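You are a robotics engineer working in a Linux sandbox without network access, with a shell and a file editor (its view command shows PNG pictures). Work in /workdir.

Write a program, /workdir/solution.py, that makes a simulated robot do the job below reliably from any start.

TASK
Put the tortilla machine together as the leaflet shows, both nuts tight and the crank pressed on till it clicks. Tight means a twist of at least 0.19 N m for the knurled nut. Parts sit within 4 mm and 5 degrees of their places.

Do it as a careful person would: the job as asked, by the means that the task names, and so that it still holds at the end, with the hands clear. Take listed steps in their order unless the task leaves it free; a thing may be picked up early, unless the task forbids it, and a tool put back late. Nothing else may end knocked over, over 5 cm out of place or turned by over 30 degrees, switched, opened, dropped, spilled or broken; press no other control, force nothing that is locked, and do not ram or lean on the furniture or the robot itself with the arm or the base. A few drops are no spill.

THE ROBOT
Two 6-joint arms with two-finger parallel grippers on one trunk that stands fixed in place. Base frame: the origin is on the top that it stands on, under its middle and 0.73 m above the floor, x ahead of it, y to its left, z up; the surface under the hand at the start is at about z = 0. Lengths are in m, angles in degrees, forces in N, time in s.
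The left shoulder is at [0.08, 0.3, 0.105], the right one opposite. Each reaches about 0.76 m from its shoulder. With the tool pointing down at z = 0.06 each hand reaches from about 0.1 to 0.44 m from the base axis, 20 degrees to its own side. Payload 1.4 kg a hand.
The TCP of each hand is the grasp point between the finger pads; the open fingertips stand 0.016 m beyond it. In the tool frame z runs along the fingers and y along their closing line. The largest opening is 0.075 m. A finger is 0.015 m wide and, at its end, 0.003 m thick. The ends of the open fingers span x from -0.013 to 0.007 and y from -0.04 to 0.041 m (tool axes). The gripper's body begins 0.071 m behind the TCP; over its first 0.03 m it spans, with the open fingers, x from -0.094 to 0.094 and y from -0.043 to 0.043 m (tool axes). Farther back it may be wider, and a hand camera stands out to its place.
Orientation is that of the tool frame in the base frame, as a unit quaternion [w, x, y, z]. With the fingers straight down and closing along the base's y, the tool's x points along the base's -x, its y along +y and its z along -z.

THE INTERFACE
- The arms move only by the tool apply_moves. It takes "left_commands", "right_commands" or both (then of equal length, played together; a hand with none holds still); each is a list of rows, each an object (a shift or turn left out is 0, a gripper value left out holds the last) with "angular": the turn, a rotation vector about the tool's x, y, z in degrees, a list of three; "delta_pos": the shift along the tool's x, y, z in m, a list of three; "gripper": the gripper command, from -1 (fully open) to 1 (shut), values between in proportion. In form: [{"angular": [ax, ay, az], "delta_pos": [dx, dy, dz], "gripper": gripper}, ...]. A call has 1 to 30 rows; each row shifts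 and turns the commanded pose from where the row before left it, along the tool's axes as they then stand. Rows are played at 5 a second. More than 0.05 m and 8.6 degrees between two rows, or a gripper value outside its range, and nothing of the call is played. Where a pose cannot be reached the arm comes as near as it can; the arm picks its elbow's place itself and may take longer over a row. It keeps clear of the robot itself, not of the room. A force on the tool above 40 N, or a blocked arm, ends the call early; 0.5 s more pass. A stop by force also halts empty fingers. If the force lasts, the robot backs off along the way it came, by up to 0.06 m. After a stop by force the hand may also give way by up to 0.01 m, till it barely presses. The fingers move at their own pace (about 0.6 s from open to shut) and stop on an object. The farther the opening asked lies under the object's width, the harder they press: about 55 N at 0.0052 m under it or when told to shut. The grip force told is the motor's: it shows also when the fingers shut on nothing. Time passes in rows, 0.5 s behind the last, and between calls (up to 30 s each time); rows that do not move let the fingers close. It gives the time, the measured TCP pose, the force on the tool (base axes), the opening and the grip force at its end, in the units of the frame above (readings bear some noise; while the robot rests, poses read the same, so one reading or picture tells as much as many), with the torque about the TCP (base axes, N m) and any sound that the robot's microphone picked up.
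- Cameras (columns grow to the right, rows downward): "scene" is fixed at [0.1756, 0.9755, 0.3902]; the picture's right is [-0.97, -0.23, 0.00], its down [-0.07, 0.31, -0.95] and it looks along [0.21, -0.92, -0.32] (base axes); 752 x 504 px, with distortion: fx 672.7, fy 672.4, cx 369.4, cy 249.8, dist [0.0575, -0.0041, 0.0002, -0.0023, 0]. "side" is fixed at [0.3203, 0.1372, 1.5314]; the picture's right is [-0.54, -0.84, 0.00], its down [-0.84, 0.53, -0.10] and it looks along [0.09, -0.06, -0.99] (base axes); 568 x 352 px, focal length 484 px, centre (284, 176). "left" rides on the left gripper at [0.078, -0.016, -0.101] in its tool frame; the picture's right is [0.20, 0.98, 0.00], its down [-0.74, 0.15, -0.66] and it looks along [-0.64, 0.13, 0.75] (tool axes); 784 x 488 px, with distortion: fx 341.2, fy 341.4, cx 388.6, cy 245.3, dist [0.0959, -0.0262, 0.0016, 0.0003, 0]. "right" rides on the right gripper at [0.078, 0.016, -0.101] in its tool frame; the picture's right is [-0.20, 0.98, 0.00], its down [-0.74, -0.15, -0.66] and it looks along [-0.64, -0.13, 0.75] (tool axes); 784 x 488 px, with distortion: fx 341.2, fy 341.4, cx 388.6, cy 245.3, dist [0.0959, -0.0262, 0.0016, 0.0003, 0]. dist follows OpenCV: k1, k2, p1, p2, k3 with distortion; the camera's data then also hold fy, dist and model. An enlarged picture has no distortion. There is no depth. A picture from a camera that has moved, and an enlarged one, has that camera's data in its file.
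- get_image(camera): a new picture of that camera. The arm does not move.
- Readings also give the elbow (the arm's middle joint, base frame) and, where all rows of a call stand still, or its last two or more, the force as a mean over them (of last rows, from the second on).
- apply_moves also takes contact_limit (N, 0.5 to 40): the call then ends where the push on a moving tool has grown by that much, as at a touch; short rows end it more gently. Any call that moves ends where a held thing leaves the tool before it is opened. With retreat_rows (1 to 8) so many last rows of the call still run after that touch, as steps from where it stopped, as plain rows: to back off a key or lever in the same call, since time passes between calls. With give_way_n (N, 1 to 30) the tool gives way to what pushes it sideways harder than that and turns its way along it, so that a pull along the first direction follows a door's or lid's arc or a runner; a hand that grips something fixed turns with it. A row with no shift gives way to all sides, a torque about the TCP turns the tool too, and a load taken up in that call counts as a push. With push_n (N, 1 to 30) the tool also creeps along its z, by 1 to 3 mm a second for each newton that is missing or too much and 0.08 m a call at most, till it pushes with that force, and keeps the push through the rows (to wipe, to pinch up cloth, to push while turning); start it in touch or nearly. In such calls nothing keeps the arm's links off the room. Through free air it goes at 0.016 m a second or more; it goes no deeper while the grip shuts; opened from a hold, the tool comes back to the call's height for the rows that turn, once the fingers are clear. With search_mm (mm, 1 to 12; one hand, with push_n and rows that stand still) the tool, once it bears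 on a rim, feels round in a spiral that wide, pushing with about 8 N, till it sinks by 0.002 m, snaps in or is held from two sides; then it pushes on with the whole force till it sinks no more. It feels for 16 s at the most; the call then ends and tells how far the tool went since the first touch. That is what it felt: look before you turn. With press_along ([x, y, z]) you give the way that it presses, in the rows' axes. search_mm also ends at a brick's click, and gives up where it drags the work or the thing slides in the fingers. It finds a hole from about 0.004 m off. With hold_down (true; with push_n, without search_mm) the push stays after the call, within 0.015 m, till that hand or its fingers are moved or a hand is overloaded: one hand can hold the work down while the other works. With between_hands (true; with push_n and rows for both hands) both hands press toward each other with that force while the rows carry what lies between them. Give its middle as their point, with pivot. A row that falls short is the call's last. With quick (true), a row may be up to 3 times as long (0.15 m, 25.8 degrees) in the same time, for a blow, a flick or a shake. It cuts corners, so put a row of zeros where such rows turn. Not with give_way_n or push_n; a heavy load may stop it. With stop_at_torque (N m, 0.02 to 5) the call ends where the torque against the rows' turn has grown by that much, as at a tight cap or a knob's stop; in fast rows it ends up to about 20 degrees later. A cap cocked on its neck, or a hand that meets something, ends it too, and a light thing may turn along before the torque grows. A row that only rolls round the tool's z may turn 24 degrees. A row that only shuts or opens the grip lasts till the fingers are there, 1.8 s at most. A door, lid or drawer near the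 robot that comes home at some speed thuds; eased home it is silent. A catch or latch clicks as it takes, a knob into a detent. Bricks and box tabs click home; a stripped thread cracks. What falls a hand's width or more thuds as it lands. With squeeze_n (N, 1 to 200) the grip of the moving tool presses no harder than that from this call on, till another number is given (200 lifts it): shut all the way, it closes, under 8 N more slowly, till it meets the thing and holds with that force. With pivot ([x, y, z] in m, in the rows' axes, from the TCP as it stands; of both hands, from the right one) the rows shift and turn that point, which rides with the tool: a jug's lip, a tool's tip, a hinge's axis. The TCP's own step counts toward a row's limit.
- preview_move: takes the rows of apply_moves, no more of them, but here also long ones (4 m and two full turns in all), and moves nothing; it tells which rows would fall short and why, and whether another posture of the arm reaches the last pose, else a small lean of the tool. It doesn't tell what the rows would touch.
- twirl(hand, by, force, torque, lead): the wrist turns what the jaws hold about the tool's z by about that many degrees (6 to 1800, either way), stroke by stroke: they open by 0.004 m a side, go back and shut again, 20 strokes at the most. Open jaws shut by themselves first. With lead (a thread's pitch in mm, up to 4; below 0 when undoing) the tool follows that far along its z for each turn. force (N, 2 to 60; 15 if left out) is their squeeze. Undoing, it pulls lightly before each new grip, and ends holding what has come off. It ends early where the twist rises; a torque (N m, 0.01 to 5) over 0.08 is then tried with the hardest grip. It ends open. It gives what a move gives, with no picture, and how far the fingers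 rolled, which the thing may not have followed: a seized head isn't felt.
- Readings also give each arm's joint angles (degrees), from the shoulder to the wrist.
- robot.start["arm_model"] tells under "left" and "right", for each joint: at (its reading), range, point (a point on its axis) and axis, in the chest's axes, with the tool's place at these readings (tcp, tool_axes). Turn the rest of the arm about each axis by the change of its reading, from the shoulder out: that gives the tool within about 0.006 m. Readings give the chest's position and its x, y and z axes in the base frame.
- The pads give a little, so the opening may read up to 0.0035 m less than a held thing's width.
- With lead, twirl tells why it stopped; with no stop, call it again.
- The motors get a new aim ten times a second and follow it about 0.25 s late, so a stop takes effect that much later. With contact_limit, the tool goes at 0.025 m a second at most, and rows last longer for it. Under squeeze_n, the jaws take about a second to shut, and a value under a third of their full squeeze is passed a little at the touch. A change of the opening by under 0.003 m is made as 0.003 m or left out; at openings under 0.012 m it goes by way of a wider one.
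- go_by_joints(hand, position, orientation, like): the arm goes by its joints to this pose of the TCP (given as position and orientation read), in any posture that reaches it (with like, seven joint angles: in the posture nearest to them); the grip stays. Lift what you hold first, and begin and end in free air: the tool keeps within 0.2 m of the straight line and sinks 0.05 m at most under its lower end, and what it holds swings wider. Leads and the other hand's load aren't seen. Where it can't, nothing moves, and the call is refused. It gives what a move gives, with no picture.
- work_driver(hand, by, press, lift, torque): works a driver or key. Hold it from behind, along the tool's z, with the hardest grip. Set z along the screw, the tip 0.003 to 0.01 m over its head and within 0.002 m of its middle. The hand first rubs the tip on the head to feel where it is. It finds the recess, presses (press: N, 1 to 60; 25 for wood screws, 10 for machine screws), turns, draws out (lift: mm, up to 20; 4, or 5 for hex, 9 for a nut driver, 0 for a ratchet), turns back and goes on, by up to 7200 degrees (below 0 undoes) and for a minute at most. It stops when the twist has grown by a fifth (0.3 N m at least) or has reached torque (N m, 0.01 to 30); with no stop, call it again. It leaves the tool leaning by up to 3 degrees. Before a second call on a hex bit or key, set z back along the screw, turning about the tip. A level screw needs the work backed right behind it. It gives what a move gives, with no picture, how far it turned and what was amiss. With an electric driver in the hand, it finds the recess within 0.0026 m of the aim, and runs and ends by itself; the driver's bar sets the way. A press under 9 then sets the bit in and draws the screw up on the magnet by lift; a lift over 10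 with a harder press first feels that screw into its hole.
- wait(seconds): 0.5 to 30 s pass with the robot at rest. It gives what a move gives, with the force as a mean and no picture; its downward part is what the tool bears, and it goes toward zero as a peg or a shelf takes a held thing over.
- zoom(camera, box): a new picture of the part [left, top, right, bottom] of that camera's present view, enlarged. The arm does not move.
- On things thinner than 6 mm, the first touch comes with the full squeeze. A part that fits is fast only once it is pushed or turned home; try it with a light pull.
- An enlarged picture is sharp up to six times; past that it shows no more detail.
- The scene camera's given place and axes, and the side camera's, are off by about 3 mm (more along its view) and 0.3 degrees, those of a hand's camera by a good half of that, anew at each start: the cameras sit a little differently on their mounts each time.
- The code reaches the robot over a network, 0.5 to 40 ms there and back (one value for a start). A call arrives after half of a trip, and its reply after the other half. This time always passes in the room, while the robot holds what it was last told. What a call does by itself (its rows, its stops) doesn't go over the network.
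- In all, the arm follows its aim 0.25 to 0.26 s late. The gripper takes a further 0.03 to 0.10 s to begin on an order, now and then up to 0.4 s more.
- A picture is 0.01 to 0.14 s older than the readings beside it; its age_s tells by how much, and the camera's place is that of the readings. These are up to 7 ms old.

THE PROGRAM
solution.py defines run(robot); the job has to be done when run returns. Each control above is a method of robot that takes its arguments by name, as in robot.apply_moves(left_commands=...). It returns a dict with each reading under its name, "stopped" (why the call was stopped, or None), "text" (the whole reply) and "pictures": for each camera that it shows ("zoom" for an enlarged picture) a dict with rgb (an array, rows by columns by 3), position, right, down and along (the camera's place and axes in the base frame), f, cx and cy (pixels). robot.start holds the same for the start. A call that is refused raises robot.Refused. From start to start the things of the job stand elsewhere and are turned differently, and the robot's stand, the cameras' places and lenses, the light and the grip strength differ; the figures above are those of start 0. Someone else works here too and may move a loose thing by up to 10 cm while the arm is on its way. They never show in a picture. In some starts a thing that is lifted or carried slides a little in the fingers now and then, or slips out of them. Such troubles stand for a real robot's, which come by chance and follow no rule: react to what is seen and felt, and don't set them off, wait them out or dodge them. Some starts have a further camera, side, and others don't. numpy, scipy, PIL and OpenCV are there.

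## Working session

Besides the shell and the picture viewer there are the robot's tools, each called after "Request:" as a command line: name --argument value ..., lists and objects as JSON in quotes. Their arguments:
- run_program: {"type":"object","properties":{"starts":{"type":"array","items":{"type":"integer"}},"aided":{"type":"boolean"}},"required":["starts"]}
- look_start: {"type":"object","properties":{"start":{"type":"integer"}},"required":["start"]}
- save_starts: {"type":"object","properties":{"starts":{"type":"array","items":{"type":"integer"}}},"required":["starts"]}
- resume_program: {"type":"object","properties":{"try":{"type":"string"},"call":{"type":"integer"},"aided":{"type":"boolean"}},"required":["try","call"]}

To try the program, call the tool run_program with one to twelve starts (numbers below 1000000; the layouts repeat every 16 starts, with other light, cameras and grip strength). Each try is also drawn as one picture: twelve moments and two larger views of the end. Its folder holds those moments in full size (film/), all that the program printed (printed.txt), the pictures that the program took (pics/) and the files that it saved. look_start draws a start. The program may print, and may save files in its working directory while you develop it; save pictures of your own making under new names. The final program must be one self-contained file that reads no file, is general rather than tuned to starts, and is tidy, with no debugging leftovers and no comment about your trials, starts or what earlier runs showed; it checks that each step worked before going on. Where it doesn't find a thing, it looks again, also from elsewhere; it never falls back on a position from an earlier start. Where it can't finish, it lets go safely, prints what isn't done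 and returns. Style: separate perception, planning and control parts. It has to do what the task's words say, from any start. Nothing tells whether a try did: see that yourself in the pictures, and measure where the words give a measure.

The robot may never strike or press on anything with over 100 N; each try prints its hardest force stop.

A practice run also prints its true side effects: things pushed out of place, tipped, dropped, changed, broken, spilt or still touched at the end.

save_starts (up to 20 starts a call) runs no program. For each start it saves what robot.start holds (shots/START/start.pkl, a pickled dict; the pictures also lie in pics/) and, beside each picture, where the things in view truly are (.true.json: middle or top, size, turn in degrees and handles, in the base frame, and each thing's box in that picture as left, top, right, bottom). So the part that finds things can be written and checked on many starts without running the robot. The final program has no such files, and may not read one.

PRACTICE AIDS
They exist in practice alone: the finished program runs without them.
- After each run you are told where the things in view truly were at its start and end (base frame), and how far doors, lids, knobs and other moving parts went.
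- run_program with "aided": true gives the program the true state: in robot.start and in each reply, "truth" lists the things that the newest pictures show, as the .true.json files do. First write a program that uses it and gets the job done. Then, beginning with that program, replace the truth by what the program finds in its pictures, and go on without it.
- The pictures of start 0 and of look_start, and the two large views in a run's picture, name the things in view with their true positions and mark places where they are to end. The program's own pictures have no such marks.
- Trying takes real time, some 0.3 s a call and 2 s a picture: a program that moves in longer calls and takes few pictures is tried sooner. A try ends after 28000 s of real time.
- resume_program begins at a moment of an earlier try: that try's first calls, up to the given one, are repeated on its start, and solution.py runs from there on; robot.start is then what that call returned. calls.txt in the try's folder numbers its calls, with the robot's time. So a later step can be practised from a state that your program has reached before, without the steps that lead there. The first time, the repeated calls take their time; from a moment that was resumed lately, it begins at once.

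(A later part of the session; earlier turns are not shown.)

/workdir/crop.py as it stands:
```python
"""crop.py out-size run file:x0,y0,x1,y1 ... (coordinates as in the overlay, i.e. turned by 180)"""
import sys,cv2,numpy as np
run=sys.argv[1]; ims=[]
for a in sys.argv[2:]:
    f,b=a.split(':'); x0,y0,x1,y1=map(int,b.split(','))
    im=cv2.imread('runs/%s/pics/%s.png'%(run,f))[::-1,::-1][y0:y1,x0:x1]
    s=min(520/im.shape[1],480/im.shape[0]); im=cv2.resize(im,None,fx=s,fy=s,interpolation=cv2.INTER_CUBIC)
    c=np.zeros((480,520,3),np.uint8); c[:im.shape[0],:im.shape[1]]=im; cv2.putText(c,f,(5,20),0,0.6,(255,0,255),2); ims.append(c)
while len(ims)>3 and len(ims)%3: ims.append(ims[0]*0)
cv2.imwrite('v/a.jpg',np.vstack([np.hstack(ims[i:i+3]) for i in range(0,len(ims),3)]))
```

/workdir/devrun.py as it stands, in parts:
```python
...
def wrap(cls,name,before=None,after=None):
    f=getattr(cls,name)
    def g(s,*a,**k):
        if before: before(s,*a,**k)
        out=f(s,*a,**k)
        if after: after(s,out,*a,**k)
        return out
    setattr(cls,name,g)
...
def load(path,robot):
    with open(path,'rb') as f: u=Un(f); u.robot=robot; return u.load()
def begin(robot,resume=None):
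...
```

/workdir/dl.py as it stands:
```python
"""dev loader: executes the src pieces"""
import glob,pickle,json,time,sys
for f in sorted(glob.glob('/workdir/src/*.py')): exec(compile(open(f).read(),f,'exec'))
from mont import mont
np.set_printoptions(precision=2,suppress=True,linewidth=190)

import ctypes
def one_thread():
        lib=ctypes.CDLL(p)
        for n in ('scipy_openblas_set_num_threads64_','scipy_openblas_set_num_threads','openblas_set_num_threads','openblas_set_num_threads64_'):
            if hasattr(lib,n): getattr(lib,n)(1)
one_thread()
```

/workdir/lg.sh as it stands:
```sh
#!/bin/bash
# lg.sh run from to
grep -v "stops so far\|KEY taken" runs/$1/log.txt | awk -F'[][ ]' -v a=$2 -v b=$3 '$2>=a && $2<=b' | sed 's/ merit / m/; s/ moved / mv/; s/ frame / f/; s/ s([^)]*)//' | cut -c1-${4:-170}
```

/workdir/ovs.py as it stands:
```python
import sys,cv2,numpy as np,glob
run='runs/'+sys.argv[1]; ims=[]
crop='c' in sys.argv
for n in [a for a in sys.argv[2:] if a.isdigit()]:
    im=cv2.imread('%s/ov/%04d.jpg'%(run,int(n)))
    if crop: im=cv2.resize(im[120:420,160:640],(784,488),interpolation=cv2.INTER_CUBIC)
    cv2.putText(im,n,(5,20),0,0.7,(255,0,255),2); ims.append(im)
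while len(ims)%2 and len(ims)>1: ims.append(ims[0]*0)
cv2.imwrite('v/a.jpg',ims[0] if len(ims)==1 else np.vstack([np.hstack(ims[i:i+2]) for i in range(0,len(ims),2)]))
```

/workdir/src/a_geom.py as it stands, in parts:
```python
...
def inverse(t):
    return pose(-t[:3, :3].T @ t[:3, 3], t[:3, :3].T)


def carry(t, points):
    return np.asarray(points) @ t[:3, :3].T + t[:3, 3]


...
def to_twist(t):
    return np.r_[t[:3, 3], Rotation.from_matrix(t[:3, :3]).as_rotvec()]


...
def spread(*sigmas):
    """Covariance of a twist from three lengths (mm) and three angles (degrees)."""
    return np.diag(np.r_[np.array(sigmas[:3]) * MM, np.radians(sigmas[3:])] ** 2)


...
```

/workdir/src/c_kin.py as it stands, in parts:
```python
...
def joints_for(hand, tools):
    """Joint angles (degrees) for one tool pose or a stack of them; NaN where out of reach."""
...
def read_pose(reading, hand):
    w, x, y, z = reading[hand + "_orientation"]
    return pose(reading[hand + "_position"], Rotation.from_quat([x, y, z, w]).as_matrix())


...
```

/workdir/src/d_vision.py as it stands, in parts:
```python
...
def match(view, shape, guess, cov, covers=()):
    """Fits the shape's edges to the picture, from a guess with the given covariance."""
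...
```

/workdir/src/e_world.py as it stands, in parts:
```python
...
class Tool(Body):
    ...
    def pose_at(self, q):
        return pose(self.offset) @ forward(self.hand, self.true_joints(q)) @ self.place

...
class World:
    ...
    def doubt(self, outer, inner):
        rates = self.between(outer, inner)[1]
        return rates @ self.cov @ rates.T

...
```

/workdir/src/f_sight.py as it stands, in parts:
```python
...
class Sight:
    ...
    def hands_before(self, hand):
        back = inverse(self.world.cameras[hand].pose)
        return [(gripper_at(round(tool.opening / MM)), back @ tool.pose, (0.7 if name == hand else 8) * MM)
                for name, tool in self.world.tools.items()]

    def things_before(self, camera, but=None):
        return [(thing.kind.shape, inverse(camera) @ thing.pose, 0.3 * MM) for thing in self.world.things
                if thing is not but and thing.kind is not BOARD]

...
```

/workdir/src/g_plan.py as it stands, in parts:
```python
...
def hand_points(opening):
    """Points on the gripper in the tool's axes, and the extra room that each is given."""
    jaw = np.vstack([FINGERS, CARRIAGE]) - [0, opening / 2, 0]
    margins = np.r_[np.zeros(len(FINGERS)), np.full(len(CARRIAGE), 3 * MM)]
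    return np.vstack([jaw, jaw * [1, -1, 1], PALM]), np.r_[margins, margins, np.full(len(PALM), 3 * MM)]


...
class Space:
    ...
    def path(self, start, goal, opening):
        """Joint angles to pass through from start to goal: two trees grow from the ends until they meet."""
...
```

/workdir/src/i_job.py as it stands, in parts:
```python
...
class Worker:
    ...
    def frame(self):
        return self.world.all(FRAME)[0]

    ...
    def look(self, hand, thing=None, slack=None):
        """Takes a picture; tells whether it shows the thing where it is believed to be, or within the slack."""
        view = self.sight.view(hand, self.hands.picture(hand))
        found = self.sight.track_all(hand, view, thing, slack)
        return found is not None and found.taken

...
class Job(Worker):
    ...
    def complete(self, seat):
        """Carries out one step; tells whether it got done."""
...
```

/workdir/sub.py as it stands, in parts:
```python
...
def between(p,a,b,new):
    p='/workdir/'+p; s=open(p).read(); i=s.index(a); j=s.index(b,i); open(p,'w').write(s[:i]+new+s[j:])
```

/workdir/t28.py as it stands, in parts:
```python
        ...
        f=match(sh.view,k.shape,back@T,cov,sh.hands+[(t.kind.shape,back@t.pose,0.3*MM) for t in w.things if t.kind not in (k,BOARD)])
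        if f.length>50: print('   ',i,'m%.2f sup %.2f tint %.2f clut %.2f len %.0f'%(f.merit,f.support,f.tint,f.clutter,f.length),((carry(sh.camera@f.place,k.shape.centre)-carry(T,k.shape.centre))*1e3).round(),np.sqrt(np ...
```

View /workdir/v/a.jpg

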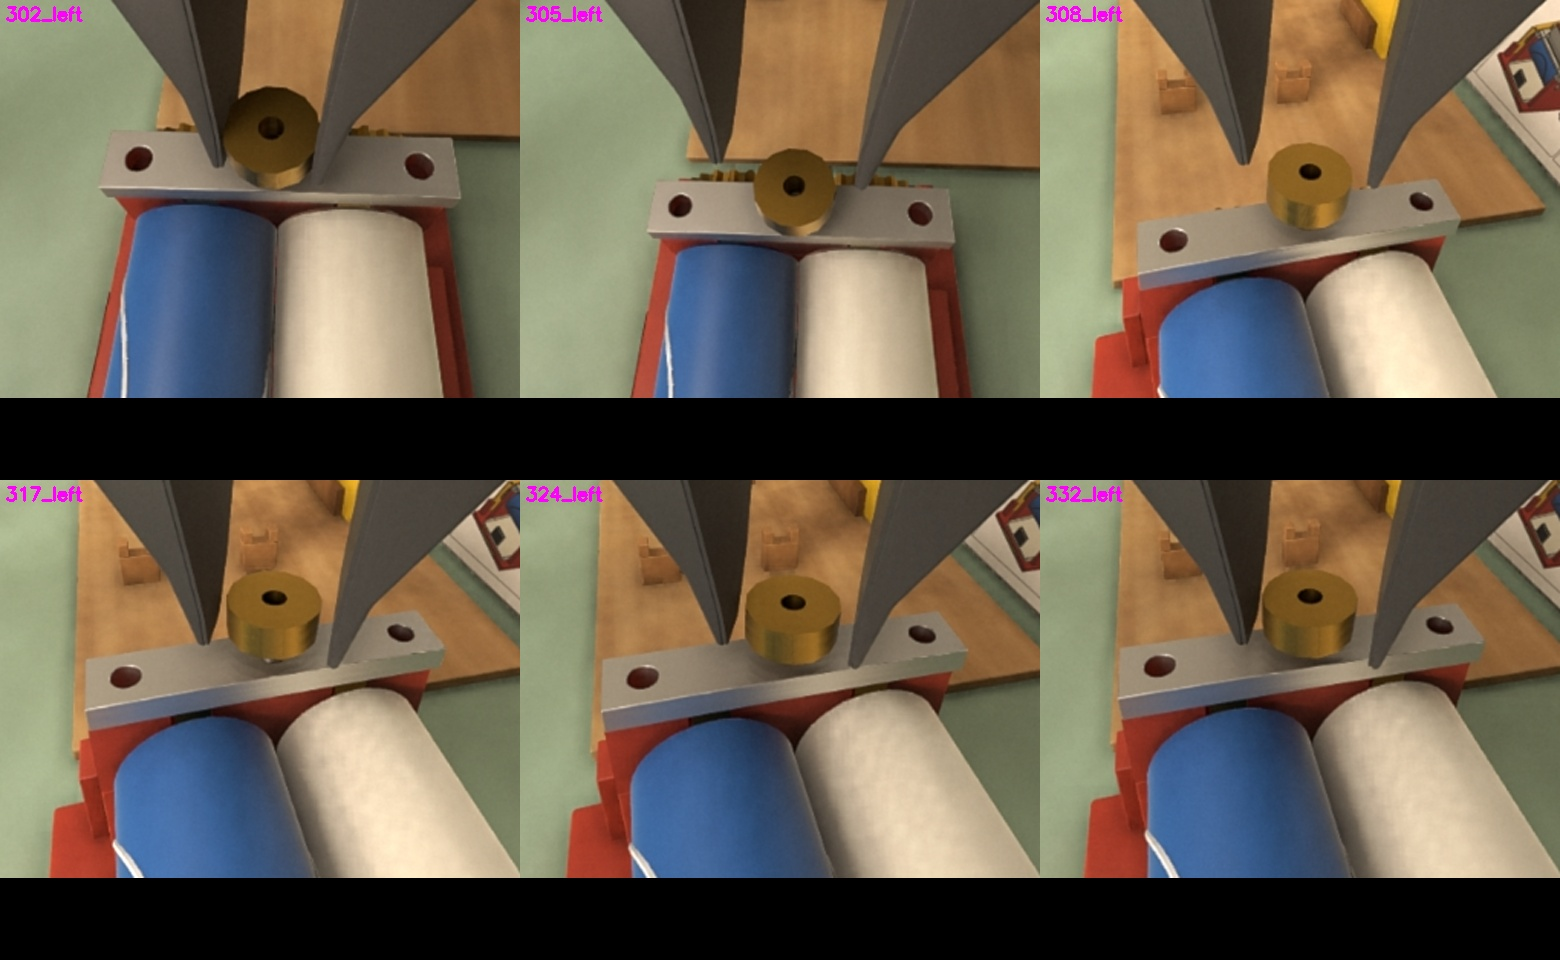

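```bash
cd /workdir; python crop.py 024_start1 336_left:220,200,560,400 342_left:220,200,560,400 348_left:220,200,560,400; python - <<'EOF'
import cv2
im=cv2.imread('/workdir/v/a.jpg'); cv2.imwrite('/workdir/v/a.jpg',im[:310])
EOF
for s in 5 7 10 15; do echo == $s; grep "straight\|DONE nut\|PRINT nut" runs/024_start$s/log.txt | head -9 | cut -c1-110; done
```

```text
== 5
[147 239s] PRINT nut: the nut is not where it was
[211 402s] straighten from 1.2 (-0.7 -68.3 86.7|-1.2 0.1 0.8)
[227 426s] straightened 1.0 (-1.1 -68.1 86.1|-0.1 -0.0 0.9)
[230 434s] straighten from 1.3 (-0.8 -68.0 86.2|-0.2 0.0 1.2)
[246 458s] straightened 1.1 (-1.3 -68.2 86.2|-0.2 -0.0 1.3)
[261 488s] DONE nut (-0.5 -68.0 113.4|-0.4 -0.3 -164.7)
[321 627s] straighten from 1.6 (-0.0 67.5 86.3|0.4 -0.1 -0.7)
[337 650s] straightened 0.5 (-0.3 68.1 86.1|0.1 0.0 0.3)
[360 694s] DONE nut (-0.1 68.4 113.0|-0.1 0.4 -45.6)
== 7
[241 402s] straighten from 2.0 (-0.5 -70.2 86.3|-0.1 0.0 -0.4)
[257 427s] straightened 0.5 (-1.7 -68.1 86.0|-0.3 -0.1 0.1)
[267 448s] straighten from 1.6 (-0.9 -69.5 85.5|-0.4 0.2 -0.8)
[283 473s] straightened 0.3 (-2.3 -68.2 85.6|-0.3 0.2 -0.0)
[309 525s] DONE nut (-1.0 -67.8 112.0|0.6 0.9 -29.1)
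[366 663s] straighten from 2.2 (0.0 69.3 85.6|1.6 0.3 -2.9)
[381 683s] straightened 0.8 (-0.4 69.0 86.2|0.3 0.1 -0.5)
[384 689s] straighten from 1.4 (0.4 68.0 85.9|0.3 0.0 -1.2)
[396 704s] straightened 0.7 (0.0 68.2 86.2|0.1 0.0 -0.8)
== 10
[228 414s] DONE nut (-0.2 -68.0 113.5|0.4 -0.7 -74.6)
[301 583s] PRINT nut: the left hand was stopped (stopped in row 6 (left hand): the held thing left the tool; t
[309 597s] DONE nut (0.0 68.7 112.5|-0.4 0.4 -180.0)
== 15
[189 321s] PRINT nut: the nut is not where it was
[249 482s] straighten from 1.2 (0.5 -69.5 86.9|-0.3 0.2 0.4)
[263 503s] straightened 1.2 (0.3 -68.8 86.1|-0.1 0.0 1.3)
[266 510s] straighten from 1.6 (0.2 -69.1 86.2|-0.1 0.0 1.4)
[282 535s] straightened 1.0 (-0.6 -68.9 86.2|-0.1 0.0 0.7)
[301 578s] PRINT nut: the right hand was stopped (stopped in row 5 (right hand): the held thing left the tool;
[305 588s] straighten from 1.4 (0.1 -69.3 86.4|-0.2 0.0 0.9)
[321 613s] straightened 0.9 (-0.4 -69.0 86.1|-0.1 0.0 0.5)
[324 621s] straighten from 1.4 (0.0 -69.3 86.2|-0.1 0.0 0.8)
```

View /workdir/v/a.jpg

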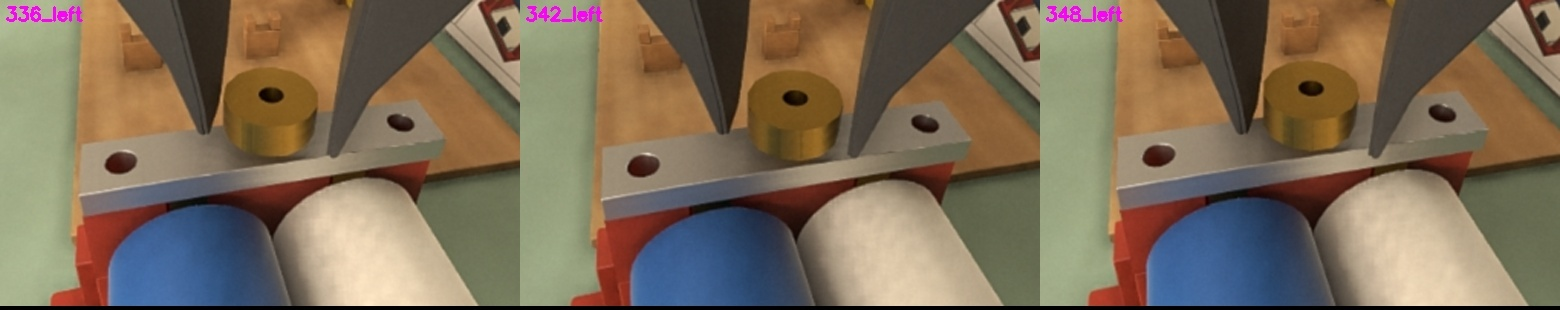

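```bash
cd /workdir; cat > t31.py <<'EOF'
from devrun import *
def moves(run):
    out=[]
    with open('runs/%s/moves.pkl'%run,'rb') as f:
        try:
            while 1: out.append(pickle.load(f))
        except EOFError: return out
if __name__=='__main__':
  run,cp,a,b=sys.argv[1],*map(int,sys.argv[2:5])
  job=load('runs/%s/st/%d.pkl'%(run,cp),None); w=job.world
  for n,k,rep,held in moves(run):
    if a<=n<=b:
        hand=[h for h in HANDS if h+'_commands' in k][0]; tool=w.tools[hand]
        T=inverse(job.frame.pose)@tool.pose_at(joints_for(hand,read_pose(rep,hand)))
        pts=carry(T,hand_points(rep[hand+'_opening'])[0])
        print(n,len(k[hand+'_commands']),hand[0],'low %.1f'%((pts[:,2].min()*1e3-BAR_TOP)),'pt',(carry(T,[-0.002,0,0.0105])*1e3).round(1),'lean %.0f'%np.degrees(np.arccos(-T[2,2])),'yaw %.0f'%np.degrees(np.arctan2(T[1,1],T[0,1])),'op %.1f'%(rep[hand+'_opening']*1e3),rep[hand+'_contact_force'],rep[hand+'_wrist_torque'][2],(rep['stopped'] or '')[:30])
EOF
python t31.py 024_start1 316 300 314; ls runs/024_start10/st runs/024_start15/st | tr '\n' ' '; python t31.py 024_start10 309 292 308; python t31.py 024_start15 344 293 302
```

```text
300 6 l low 5.8 pt [ -0.1  68.9 125.4] lean 14 yaw 10 op 23.9 [-1.7, 0.4, -0.3] 0.05 
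301 4 l low 5.8 pt [  0.2  68.7 125.5] lean 15 yaw -14 op 23.9 [-1.2, 0.3, -0.5] 0.07 
302 16 l low 6.1 pt [ -0.7  69.3 125.8] lean 14 yaw 153 op 31.9 [1.6, -0.9, 1.7] -0.01 
304 7 l low 5.1 pt [  0.7  68.8 124.7] lean 14 yaw 105 op 22.4 [0.3, 1.5, 0.6] 0.0 
305 6 l low 5.3 pt [  1.1  68.3 124.9] lean 14 yaw 58 op 22.4 [-2.1, -1.9, 0.2] 0.09 
306 6 l low 4.9 pt [  0.3  67.2 124.5] lean 14 yaw 10 op 22.4 [-1.9, 0.5, 0.2] 0.04 
307 4 l low 4.6 pt [ -0.1  67.3 124.2] lean 15 yaw -15 op 22.4 [-2.2, 0.6, -0.7] 0.02 
308 16 l low 3.4 pt [ -0.1  67.7 123. ] lean 14 yaw 153 op 32.3 [5.4, -4.3, 6.0] 0.03 
310 7 l low 3.1 pt [  0.6  69.5 122.6] lean 14 yaw 105 op 23.2 [1.4, -2.4, 0.6] 0.07 
311 6 l low 2.7 pt [  0.5  69.1 122.4] lean 14 yaw 57 op 23.2 [1.1, -1.0, 0.8] 0.06 
312 6 l low 2.7 pt [  0.   67.5 122.4] lean 14 yaw 10 op 23.2 [-1.9, 0.6, -0.1] 0.14 
313 4 l low 2.9 pt [  0.2  67.6 122.5] lean 15 yaw -12 op 22.8 [-0.1, -2.5, 1.5] 0.45 
314 2 l low 2.9 pt [  0.1  67.4 122.5] lean 14 yaw -12 op 22.8 [-1.3, 0.1, 0.6] 0.11 
runs/024_start10/st: 129.pkl 155.pkl 228.pkl 309.pkl 38.pkl 65.pkl 777.pkl 97.pkl  runs/024_start15/st: 126.pkl 150.pkl 344.pkl 38.pkl 560.pkl 65.pkl 95.pkl 292 16 l low 5.7 pt [ -0.9  68.6 125.3] lean 14 yaw 157 op 31.5 [-0.1, 0.5, 0.6] 0.03 
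294 7 l low 5.6 pt [  1.2  69.6 125.2] lean 14 yaw 108 op 23.8 [2.7, -2.5, 2.3] 0.04 
295 6 l low 5.5 pt [  1.   69.  125.1] lean 14 yaw 61 op 23.8 [0.9, -2.5, 1.4] 0.05 
296 6 l low 5.3 pt [  0.6  68.4 124.9] lean 14 yaw 14 op 23.8 [-3.5, 0.0, -0.3] 0.16 
297 4 l low 5.3 pt [  0.1  65.2 125. ] lean 15 yaw -10 op 22.4 [0.1, -1.4, 1.5] 0.17 
298 16 l low 6.1 pt [  2.1  69.1 125.8] lean 14 yaw 156 op 32.2 [0.0, -0.4, 0.9] 0.02 
300 7 l low 5.5 pt [  4.7  70.  125.2] lean 14 yaw 109 op 22.0 [2.4, -2.1, 2.1] 0.05 
301 6 l low 9.3 pt [ 23.3  59.5 129.5] lean 20 yaw 61 op 0.0 [0.0, -0.2, -1.3] 0.04 stopped in row 6 (left hand): 
302 21 l low 23.8 pt [ -5.1  65.2 143.8] lean 13 yaw 162 op 31.8 [0.5, -0.1, 0.8] -0.02 
304 5 l low 4.8 pt [ -2.2  70.3 124.5] lean 14 yaw 162 op 31.8 [2.2, -2.3, 3.2] 0.05 
305 7 l low 4.7 pt [  2.9  69.7 124.5] lean 14 yaw 116 op 23.8 [3.0, -1.5, 1.8] 0.32 
306 4 l low 4.6 pt [  4.6  68.1 124.4] lean 15 yaw 94 op 22.4 [0.2, -2.7, -0.1] 0.61 
307 2 l low 5.0 pt [  5.2  68.5 124.8] lean 15 yaw 95 op 22.0 [0.1, 0.7, -1.0] 0.18 
308 4 l low 4.9 pt [  5.2  68.5 124.8] lean 15 yaw 95 op 36.0 [0.2, -0.5, -0.1] 0.03 
293 7 r low 4.8 pt [ -1.8 -68.  124.3] lean 14 yaw 167 op 23.7 [1.2, 0.8, 1.2] 0.03 
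294 6 r low 4.4 pt [ -1.9 -67.2 124. ] lean 14 yaw 118 op 23.7 [0.4, -1.7, -0.6] -0.03 
295 6 r low 4.3 pt [ -1.2 -67.2 123.9] lean 14 yaw 71 op 23.7 [-2.2, -2.9, 0.8] 0.12 
296 4 r low 4.6 pt [ -0.5 -67.3 124.3] lean 15 yaw 47 op 22.7 [-1.1, -0.6, 0.3] -0.01 
297 16 r low 5.2 pt [ -0.7 -67.7 124.9] lean 14 yaw -146 op 31.7 [0.0, 0.4, 1.6] -0.02 
299 7 r low 4.9 pt [ -0.1 -65.3 124.7] lean 15 yaw 168 op 23.4 [0.7, 1.7, -0.6] 0.11 
300 6 r low 4.5 pt [  8.7 -62.  124.5] lean 17 yaw 120 op 22.1 [0.9, -0.3, -0.7] 0.19 
301 6 r low 7.9 pt [ 24.3 -69.8 128. ] lean 20 yaw 79 op 0.0 [0.6, -0.4, -0.6] 0.01 stopped in row 5 (right hand):
302 30 r low 32.4 pt [ -2.3 -79.8 152.5] lean 13 yaw -161 op 32.0 [-2.0, -0.7, -0.8] -0.04 
```

```bash
cd /workdir; cat > t32.py <<'EOF'
from t31 import *
import re
for run in sys.argv[1:]:
    L=open('runs/%s/log.txt'%run).read().split('\n'); out=[]
    for l in L:
        m=re.match(r'\[(\d+) .*stroke (\d+) \[(.*?)\] \[(.*?)\] ([\d.]+) lag \((.*?)\|(.*?)\)',l)
        if m and float(m[5])<28:
            lag=list(map(float,m[6].split())); out.append('%s:%.2f/%.0f,%.0f/%s'%('L' if int(m[2])>9 else m[2],float(m[4].split(',')[2]),lag[0],lag[1],m[5][1:]))
        elif m: out.append('|')
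        elif 'straighten from' in l: out.append('S')
        elif 'STOP' in l and 'guard' not in l: out.append('STOP')
        elif 'DONE nut' in l: print(run[4:],' '.join(out[-21:])); out=[]
EOF
python t32.py 024_start{1,5,7,10,15} 019_start8; ./lg.sh 024_start15 150 200 150 | grep -v stroke | head -24
```

```text
start1 L:0.06/-1,-0/3.6 | L:0.07/-0,-0/3.6 | L:0.03/-1,-1/2.4 | L:0.03/-0,-0/3.6 | S L:0.09/0,-0/3.6 | L:0.08/0,-0/2.4 | 7:0.03/-2,1/3.6 6:-0.01/-2,1/3.6 6:0.01/-2,0/3.6 2:0.04/-2,-0/3.6 | 7:0.04/-1,1/3.6 6:0.26/-2,1/3.6 4:0.40/-5,1/2.0
start1 | L:0.08/0,0/3.2 | L:0.04/1,0/2.4 | L:0.04/2,0/3.6 | 7:0.04/-0,1/3.9 6:0.05/0,0/3.9 6:0.05/0,0/3.9 4:0.07/0,0/3.9 | 7:0.00/-1,0/2.4 6:0.09/-1,0/2.4 6:0.04/-1,0/2.4 4:0.02/-1,0/2.4 | 7:0.07/-1,0/3.2 6:0.06/0,1/3.2 6:0.14/-1,-0/3.2 4:0.45/-0,0/2.8
start5 L:0.00/1,1/3.8 | L:0.01/2,0/2.4 | L:0.09/-1,0/3.8 | L:0.04/1,1/2.4 | L:-0.02/2,1/3.8 | S S 7:0.11/-0,2/2.4 6:0.02/2,1/2.4 6:0.01/2,1/2.4 3:0.01/2,0/2.1 | 7:0.05/1,2/3.8 6:0.06/2,1/3.8 6:0.01/-2,1/2.7 3:0.47/-3,1/2.1
start5 L:-0.01/-1,0/3.5 | L:0.05/-0,0/2.4 | L:0.06/-2,-0/3.8 | S L:0.01/-0,0/3.5 | 7:0.04/-1,0/2.4 6:0.07/-1,0/2.4 6:0.04/-2,-0/2.4 4:-0.01/-1,0/2.4 | 7:0.07/-2,-0/3.5 6:0.05/-1,0/3.5 6:0.09/-0,0/3.2 4:0.01/-0,0/3.2 | 7:0.14/-1,-0/3.8 6:0.54/-5,0/2.1
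start7 | S 7:0.06/-0,-1/3.2 6:0.05/-1,-1/3.2 6:0.01/-2,0/3.2 4:0.05/-2,1/3.2 | 7:0.02/-1,-2/4.0 6:0.06/-2,-1/4.0 6:0.07/-3,0/3.6 4:-0.01/-3,1/3.6 | 7:0.06/-2,-1/3.2 6:0.03/-3,-1/3.2 6:0.03/-3,0/3.2 4:0.01/-4,1/3.2 | 7:0.00/-3,-1/2.0 6:0.04/-3,-1/2.0 6:0.08/-4,0/2.0 4:0.39/-3,1/2.4
start7 L:0.03/1,0/3.2 | L:0.03/0,1/4.0 | S S L:-0.04/0,0/3.2 | L:0.02/1,0/2.4 | 7:0.02/-1,-0/3.6 6:0.04/-0,1/3.6 6:0.06/0,1/3.2 4:-0.01/-0,0/3.2 | 7:0.08/-1,0/4.0 6:0.05/-1,1/4.0 6:0.01/0,1/4.0 4:0.26/-0,1/3.6 | 5:0.56/-0,-1/2.4
start10 L:0.02/0,0/3.1 | L:0.01/-2,-1/3.8 | L:0.02/-1,0/3.4 | L:0.03/-1,0/2.4 | L:0.07/-1,-0/3.1 | L:0.05/-0,-1/3.8 | 7:0.01/-3,0/3.4 6:0.02/-2,1/3.4 6:0.04/-1,1/3.4 4:0.01/-2,0/3.4 | 7:-0.03/-2,-1/2.4 6:0.12/-2,0/2.4 6:0.19/-1,1/2.4 4:0.42/-0,0/2.4
start10 L:-0.01/-2,-0/2.4 | 7:0.05/-1,-0/3.1 6:0.06/-1,1/3.1 6:0.05/-0,1/2.7 4:0.02/0,1/2.4 | 7:0.02/-2,0/3.4 6:0.08/-0,1/3.4 6:0.02/-0,1/3.4 4:0.05/-0,0/3.4 | 7:0.04/-2,-0/3.8 6:0.05/-1,1/3.8 6:0.16/-1,1/3.8 4:0.17/-3,1/2.4 | 7:0.05/-6,-1/2.0 STOP 7:0.32/-4,-1/3.8 4:0.61/-5,-1/2.4
start15 S S L:0.09/1,0/2.4 | 7:0.02/1,2/3.7 6:0.09/2,1/3.7 6:0.03/2,1/3.7 4:0.03/2,0/3.7 | 7:0.03/0,1/3.7 6:-0.03/1,1/3.7 6:0.12/1,0/3.7 4:-0.01/1,0/2.7 | 7:0.11/-3,-0/3.4 6:0.19/-11,1/2.1 STOP S S 7:0.29/-2,0/3.7 4:0.61/-4,-0/2.4
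[150 241s]  look l bearing bar m0.84  mv(1.3 -0.4 1.1|-1.4 -0.6 0.2) at (-1.8 68.2 87.5|-0.8 1.0 -179.7) f0.63
[150 241s] DONE bearing bar (-1.8 68.2 87.5|-0.8 1.0 -179.7)
[150 241s] == checkpoint bearing bar cpu 84 mem 588
[154 257s]  look r nut m0.88  mv(-0.1 -0.1 0.1|0.1 0.2 -0.3) at (-30.7 186.4 7.7|0.0 0.2 0.9) f-0.41
[156 259s]  look r nut m0.81  mv(-0.0 0.0 -0.0|0.1 0.2 -0.1) at (-30.7 186.4 7.7|0.1 0.4 0.8) f-0.16
[156 259s] approach nut right c1.3 rel0.0 w24.8 (-1.7 0.2 20.6|176.0 -9.2 31.0)
[160 266s]  fingers r 0.0 -> 23.7 F 50.2
[162 267s]  look r nut m0.71  mv(-0.2 -0.3 1.4|-0.1 0.8 -0.7) at (-30.1 184.8 36.1|-0.3 1.1 0.1) f0.45
[165 282s]  look r nut m0.82  mv(-0.3 1.5 -2.2|0.3 0.5 0.3) at (-0.4 -69.9 136.8|-0.1 0.8 105.8) f-0.38
[166 286s]  lookout True [41. -2. 95. 68. 75. 60.]
[170 291s]  look r nut m0.81  mv(-0.8 -0.4 0.7|-0.0 0.1 -0.1) at (1.9 -68.6 126.3|-0.3 0.2 104.7) f0.47
[171 291s]  look l nut m0.00 NOT TAKEN mv(0.0 -0.0 0.0|0.0 0.0 0.0) at (1.9 -68.6 126.3|-0.3 0.3 104.8) f0.62
[174 296s]  look r nut m0.82  mv(-5.6 -3.8 -5.6|5.2 10.7 0.3) at (5.6 -72.4 120.4|-6.2 12.3 104.8) f0.50
[175 296s]  look l nut m0.00 NOT TAKEN mv(0.0 0.0 0.0|-0.0 0.0 -0.0) at (5.6 -72.3 120.4|-6.2 12.3 104.8) f0.67
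[178 300s]  look r nut m0.83  mv(0.3 3.6 1.0|0.4 0.2 -0.2) at (-3.0 -69.1 127.1|0.0 0.5 104.6) f-0.31
[179 300s]  look l nut m0.00 NOT TAKEN mv(0.0 -0.0 0.0|-0.0 -0.0 -0.0) at (-3.0 -69.1 127.1|0.0 0.5 104.6) f0.68
[181 302s]  lower 7.0->-1.0: -0.0 [1. 0. 1.]
[183 303s]  look r nut m0.84  mv(-0.2 0.2 -0.1|-1.0 0.4 -0.1) at (1.0 -67.6 119.2|-1.3 -1.3 104.9) f0.47
[186 307s]  look r nut m0.02 NOT TAKEN mv(0.0 -0.0 0.0|-0.0 0.0 0.0) at (1.0 -67.6 119.2|-1.3 -1.3 104.9) f0.53
[187 314s]  lookout True [ 60.  -2.  95.  68.  90. -60.]
[188 314s]  look l nut m0.02 NOT TAKEN mv(-0.0 -0.0 -0.0|0.0 -0.0 0.0) at (1.0 -67.7 119.2|-1.3 -1.3 104.9) f0.73
[189 321s] PRINT nut: the nut is not where it was
[192 329s]  look l nut m0.88  mv(-0.0 -0.5 0.7|-0.2 -0.2 -0.3) at (61.8 149.2 6.8|56.9 -7.8 1.7) f-0.21
[194 331s]  look l nut m0.61  mv(-0.1 0.2 -0.5|-0.1 -0.2 0.6) at (61.7 149.8 6.7|56.7 -8.3 2.1) f0.55
```

```bash
cd /workdir; python ovs.py 024_start15 165 171 183 186
```

```text
(no output)
```

View /workdir/v/a.jpg

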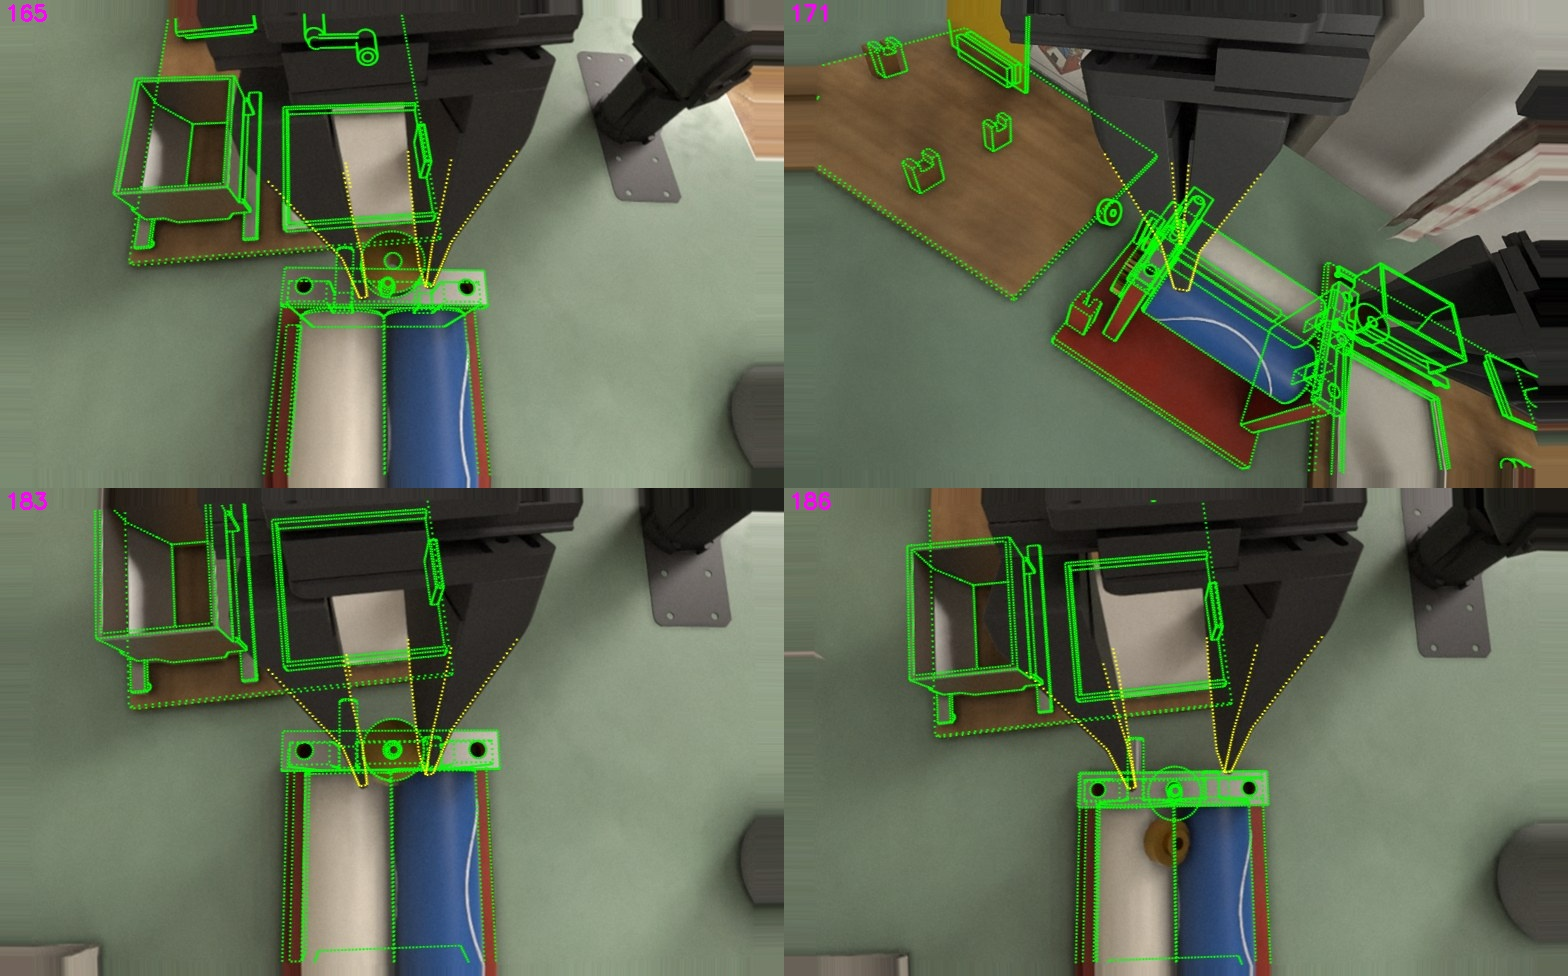

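```bash
cd /workdir; sed -n '1,6p;178,188p' runs/024_start15/calls.txt | cut -c1-150; ls runs/024_start15/pics | grep png | sort -n | sed -n '1,8p' | tr '\n' ' '; cat runs/024_start15/pics/$(ls runs/024_start15/pics | grep json | sort -n | sed -n '30p') | tr -d ' \n' | cut -c1-600; echo; grep -c get_image runs/024_start15/calls.txt; ls runs/024_start15/pics/*.png | wc -l
```

```text
1 3.8 s apply_moves
2 7.6 s apply_moves
3 11.5 s apply_moves
4 11.5 s get_image
5 14.2 s apply_moves
6 14.2 s get_image
178 299.6 s get_image
179 300.0 s get_image
180 301.4 s apply_moves
181 302.4 s apply_moves
182 303.3 s apply_moves
183 303.3 s get_image
184 305.1 s apply_moves
185 306.6 s apply_moves
186 306.6 s get_image
187 313.7 s apply_moves
188 313.7 s get_image
000_left.png 000_right.png 000_scene.png 000_side.png 005_left.png 008_left.png 010_left.png 012_left.png {"position":[0.1851,0.4138,0.1489],"right":[0.7699,0.278,0.5744],"down":[-0.2373,-0.711,0.662],"along":[0.5925,-0.6459,-0.4814],"f":341.2,"cx":388.6,"cy":245.3,"fy":341.4,"dist":[0.0959,-0.0262,0.0016,0.0003,0],"model":"radial","age_s":0.047}

192
196
```

```bash
cd /workdir; cat > replay.py <<'EOF'
"""offline replay of a dev run from a checkpoint: the code gets the recorded replies and pictures"""
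from t31 import *
import glob,tempfile
def pictures(run):
    calls=[l.split() for l in open('/workdir/runs/%s/calls.txt'%run)]; ns=[int(c[0]) for c in calls if c[3]=='get_image']
    fs=sorted((f for f in glob.glob('/workdir/runs/%s/pics/*.png'%run) if not os.path.basename(f).startswith('000')),key=lambda f:int(os.path.basename(f).split('_')[0]))
    return dict(zip(ns[-len(fs):],fs))
def picture(f):
    p=json.load(open(f[:-3]+'json')); p['rgb']=cv2.imread(f)[...,::-1].copy(); return p
class End(BaseException): pass
class Fake:
    class Refused(Exception): pass
    def __init__(s,run,n,end):
        s.mv={m[0]:m[2] for m in moves(run)}; s.pics=pictures(run); s.n=n; s.end=end; s.start=None; s.last=s.mv[max(k for k in s.mv if k<=n)]
    def apply_moves(s,**k):
        if s.n+1 in s.mv: s.n+=1; s.last=s.mv[s.n]
        else: s.last=dict(s.last,stopped=None)
        CUR['r'].n=s.n; return s.last
    def get_image(s,camera):
        s.n=min(k for k in s.pics if k>s.n and camera in s.pics[k]); CUR['r'].n=s.n
        if s.n>s.end: raise End
        return {'pictures':{camera:picture(s.pics[s.n])}}
def replay(run,cp,end,what=None):
    fake=Fake(run,cp,end); os.makedirs('/workdir/runs/rp',exist_ok=True); os.chdir('/workdir/runs/rp')
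    for f in ('log.txt','moves.pkl'):
        if os.path.exists(f): os.remove(f)
    job=begin(fake,(run,cp))
    try:
        if what: what(job)
        else: all(job.complete(seat) for seat in job.seats if not seat.done)
    except End: pass
    os.chdir('/workdir'); return job
if __name__=='__main__': replay(sys.argv[1],int(sys.argv[2]),int(sys.argv[3]))
EOF
cat > t33.py <<'EOF'
from replay import *
def probe(s,out,hand,view,sought=None,slack=None):
    w=s.world; cam=w.cameras[hand]; fr=w.all(FRAME)[0]; n=CUR['r'].n
    if hand=='right' and n>160:
        covers=s.hands_before(hand)+s.things_before(cam.pose,fr); g=w.between(cam,fr)[0]; res=[]
        for dz in (-12,-6,0,6,12):
            m=match(view,FRAME.shape,g@at(z=dz),spread(3,3,3,1,1,1),covers); res.append('%.2f z%+.1f'%(m.merit,to_twist(inverse(g)@m.place@at(0,-68,110))[2]*1e3-110))
        bar=job_bar(w); b=w.between(cam,bar)[0]; m=match(view,BAR.shape,b,spread(2,2,6,1,1,1),s.hands_before(hand)+s.things_before(cam.pose,bar))
        print(n,res,'len %.0f'%m.length,'bar',mm(bar.place),'rematch %.2f'%m.merit,mm(inverse(b)@m.place),sig(w.doubt(fr,w.tools[hand])))
def job_bar(w): return min((t for t in w.all(BAR)),key=lambda t:t.place[1,3])
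wrap(Sight,'track_all',None,probe)
replay('024_start15',150,186)
EOF
python t33.py; ./lg.sh rp 160 186 130
```

```text
162 ['0.46 z-1.8', '0.47 z-1.5', '0.46 z+0.4', '0.46 z+0.8', '0.46 z+1.6'] len 0 bar (0.0 -68.9 86.7|0.1 0.1 -0.2) rematch 0.00 (0.0 0.0 0.0|0.0 0.0 0.0) s(0.4 0.3 0.4|0.1 0.2 0.2)
165 ['0.46 z-14.1', '0.46 z+0.1', '0.46 z+0.2', '0.46 z+0.2', '0.49 z-0.1'] len 693 bar (0.0 -68.8 86.7|0.3 0.0 -0.3) rematch 0.68 (-0.0 0.1 -0.5|0.7 -0.1 -0.1) s(0.4 0.4 0.3|0.3 0.3 0.2)
170 ['0.39 z-13.9', '0.41 z-10.0', '0.37 z-6.9', '0.38 z-3.5', '0.33 z+0.8'] len 689 bar (0.1 -68.8 86.7|0.3 0.1 -0.3) rematch 0.74 (4.3 2.1 -1.0|0.1 1.0 0.2) s(0.5 0.4 0.3|0.2 0.3 0.2)
174 ['0.39 z-18.8', '0.37 z-12.7', '0.36 z-8.1', '0.36 z-2.1', '0.13 z+12.4'] len 649 bar (0.1 -68.8 86.7|0.3 0.2 -0.3) rematch 0.69 (3.9 2.0 -3.2|-0.4 0.8 0.6) s(0.5 0.5 0.5|0.3 0.4 0.3)
178 ['0.39 z-3.7', '0.39 z-3.6', '0.35 z-3.5', '0.39 z-3.4', '0.21 z+4.0'] len 490 bar (0.3 -69.0 86.6|0.1 0.2 -0.3) rematch 0.86 (1.1 -0.3 -4.1|-0.7 0.1 0.1) s(0.4 0.4 0.4|0.3 0.2 0.3)
183 ['0.29 z-15.0', '0.47 z+0.0', '0.47 z+0.1', '0.47 z+0.2', '0.48 z+0.3'] len 549 bar (0.4 -69.0 86.6|0.1 0.2 -0.2) rematch 0.89 (0.1 -0.2 -0.4|-0.7 -0.4 0.0) s(0.3 0.3 0.3|0.2 0.1 0.2)
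186 ['0.45 z+0.3', '0.52 z+0.5', '0.52 z+0.6', '0.52 z+0.8', '0.52 z+1.0'] len 432 bar (0.4 -69.0 86.6|0.1 0.2 -0.3) rematch 0.90 (-0.1 0.0 -0.1|-0.0 -0.2 -0.2) s(0.5 0.3 0.3|0.2 0.2 0.2)
[160 266s]  fingers r 0.0 -> 23.7 F 50.2
[162 267s]  look r nut m0.71  mv(-1.4 -0.7 0.4|-0.3 1.0 -0.2) at (-31.3 184.4 35.2|-0.4 1.3 0.7) f0.46
[165 282s]  look r nut m0.82  mv(-0.3 1.4 -2.2|0.3 0.5 0.3) at (-0.4 -69.9 136.8|-0.1 0.8 105.8) f-0.38
[166 286s]  lookout True [41. -2. 95. 68. 75. 60.]
[170 291s]  look r nut m0.81  mv(0.2 -6.1 -0.5|2.1 -0.0 -0.0) at (7.2 -66.2 125.1|1.4 2.2 104.8) f0.53
[171 291s]  look l nut m0.00 NOT TAKEN mv(0.0 0.0 0.0|0.0 0.0 -0.0) at (7.2 -66.2 125.1|1.4 2.2 104.8) f0.62
[174 296s]  look r nut m0.82  mv(-4.4 1.4 -5.9|3.2 11.6 0.3) at (5.3 -70.2 119.0|-6.8 13.1 105.0) f-0.31
[175 296s]  look l nut m0.00 NOT TAKEN mv(0.0 0.0 0.0|0.0 0.0 -0.0) at (5.3 -70.2 119.0|-6.8 13.1 105.0) f0.68
[178 300s]  look r nut m0.83  mv(-1.7 2.9 -2.3|0.4 0.2 -0.5) at (-2.0 -69.1 123.1|-0.4 1.0 104.5) f-0.29
[179 300s]  look l nut m0.00 NOT TAKEN mv(0.0 -0.0 0.0|0.0 -0.0 0.0) at (-2.0 -69.1 123.1|-0.4 1.0 104.5) f0.68
[181 302s]  lower 7.0->-1.0: -3.9 [1. 0. 1.]
[183 303s]  look r nut m0.84  mv(0.0 1.3 3.7|-1.2 -0.0 -0.0) at (1.0 -67.6 119.0|-1.5 -1.2 104.8) f0.47
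[186 307s]  look r nut m0.02 NOT TAKEN mv(0.0 0.0 0.0|-0.0 0.0 0.0) at (1.0 -67.6 119.1|-1.5 -1.2 104.8) f0.53
```

```bash
cd /workdir; cat > crop.py <<'EOF'
"""crop.py run call:x0,y0,x1,y1[:o] ... (coordinates as in the overlay; o = overlay instead of raw)"""
import sys,cv2,numpy as np,glob,os
def pictures(run):
    calls=[l.split() for l in open('/workdir/runs/%s/calls.txt'%run)]; ns=[int(c[0]) for c in calls if c[3]=='get_image']
    fs=sorted((f for f in glob.glob('/workdir/runs/%s/pics/*.png'%run) if not os.path.basename(f).startswith('000')),key=lambda f:int(os.path.basename(f).split('_')[0]))
    return dict(zip(ns[-len(fs):],fs))
ims=[]; box=None
for a in sys.argv[1:]:
    if '_start' in a or a=='rp': run=a; continue
    f,*b=a.split(':')
    if b and ',' in b[0]: box=list(map(int,b[0].split(',')))
    x0,y0,x1,y1=box
    im=(cv2.imread('runs/%s/ov/%04d.jpg'%(run,int(f))) if 'o' in b else cv2.imread(pictures(run)[int(f)])[::-1,::-1])[y0:y1,x0:x1]
    s=min(500/im.shape[1],400/im.shape[0]); im=cv2.resize(im,None,fx=s,fy=s,interpolation=cv2.INTER_CUBIC); cv2.putText(im,f,(5,20),0,0.6,(255,0,255),2); ims.append(im)
H,W=max(i.shape[0] for i in ims),max(i.shape[1] for i in ims); ims=[np.pad(i,((0,H-i.shape[0]),(0,W-i.shape[1]),(0,0))) for i in ims]
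while len(ims)>3 and len(ims)%3: ims.append(ims[0]*0)
cv2.imwrite('v/a.jpg',np.vstack([np.hstack(ims[i:i+3]) for i in range(0,len(ims),3)]))
EOF
python crop.py 024_start15 170:320,200,470,320 174 178 183 183:o 186:320,260,470,380
```

```text
(no output)
```

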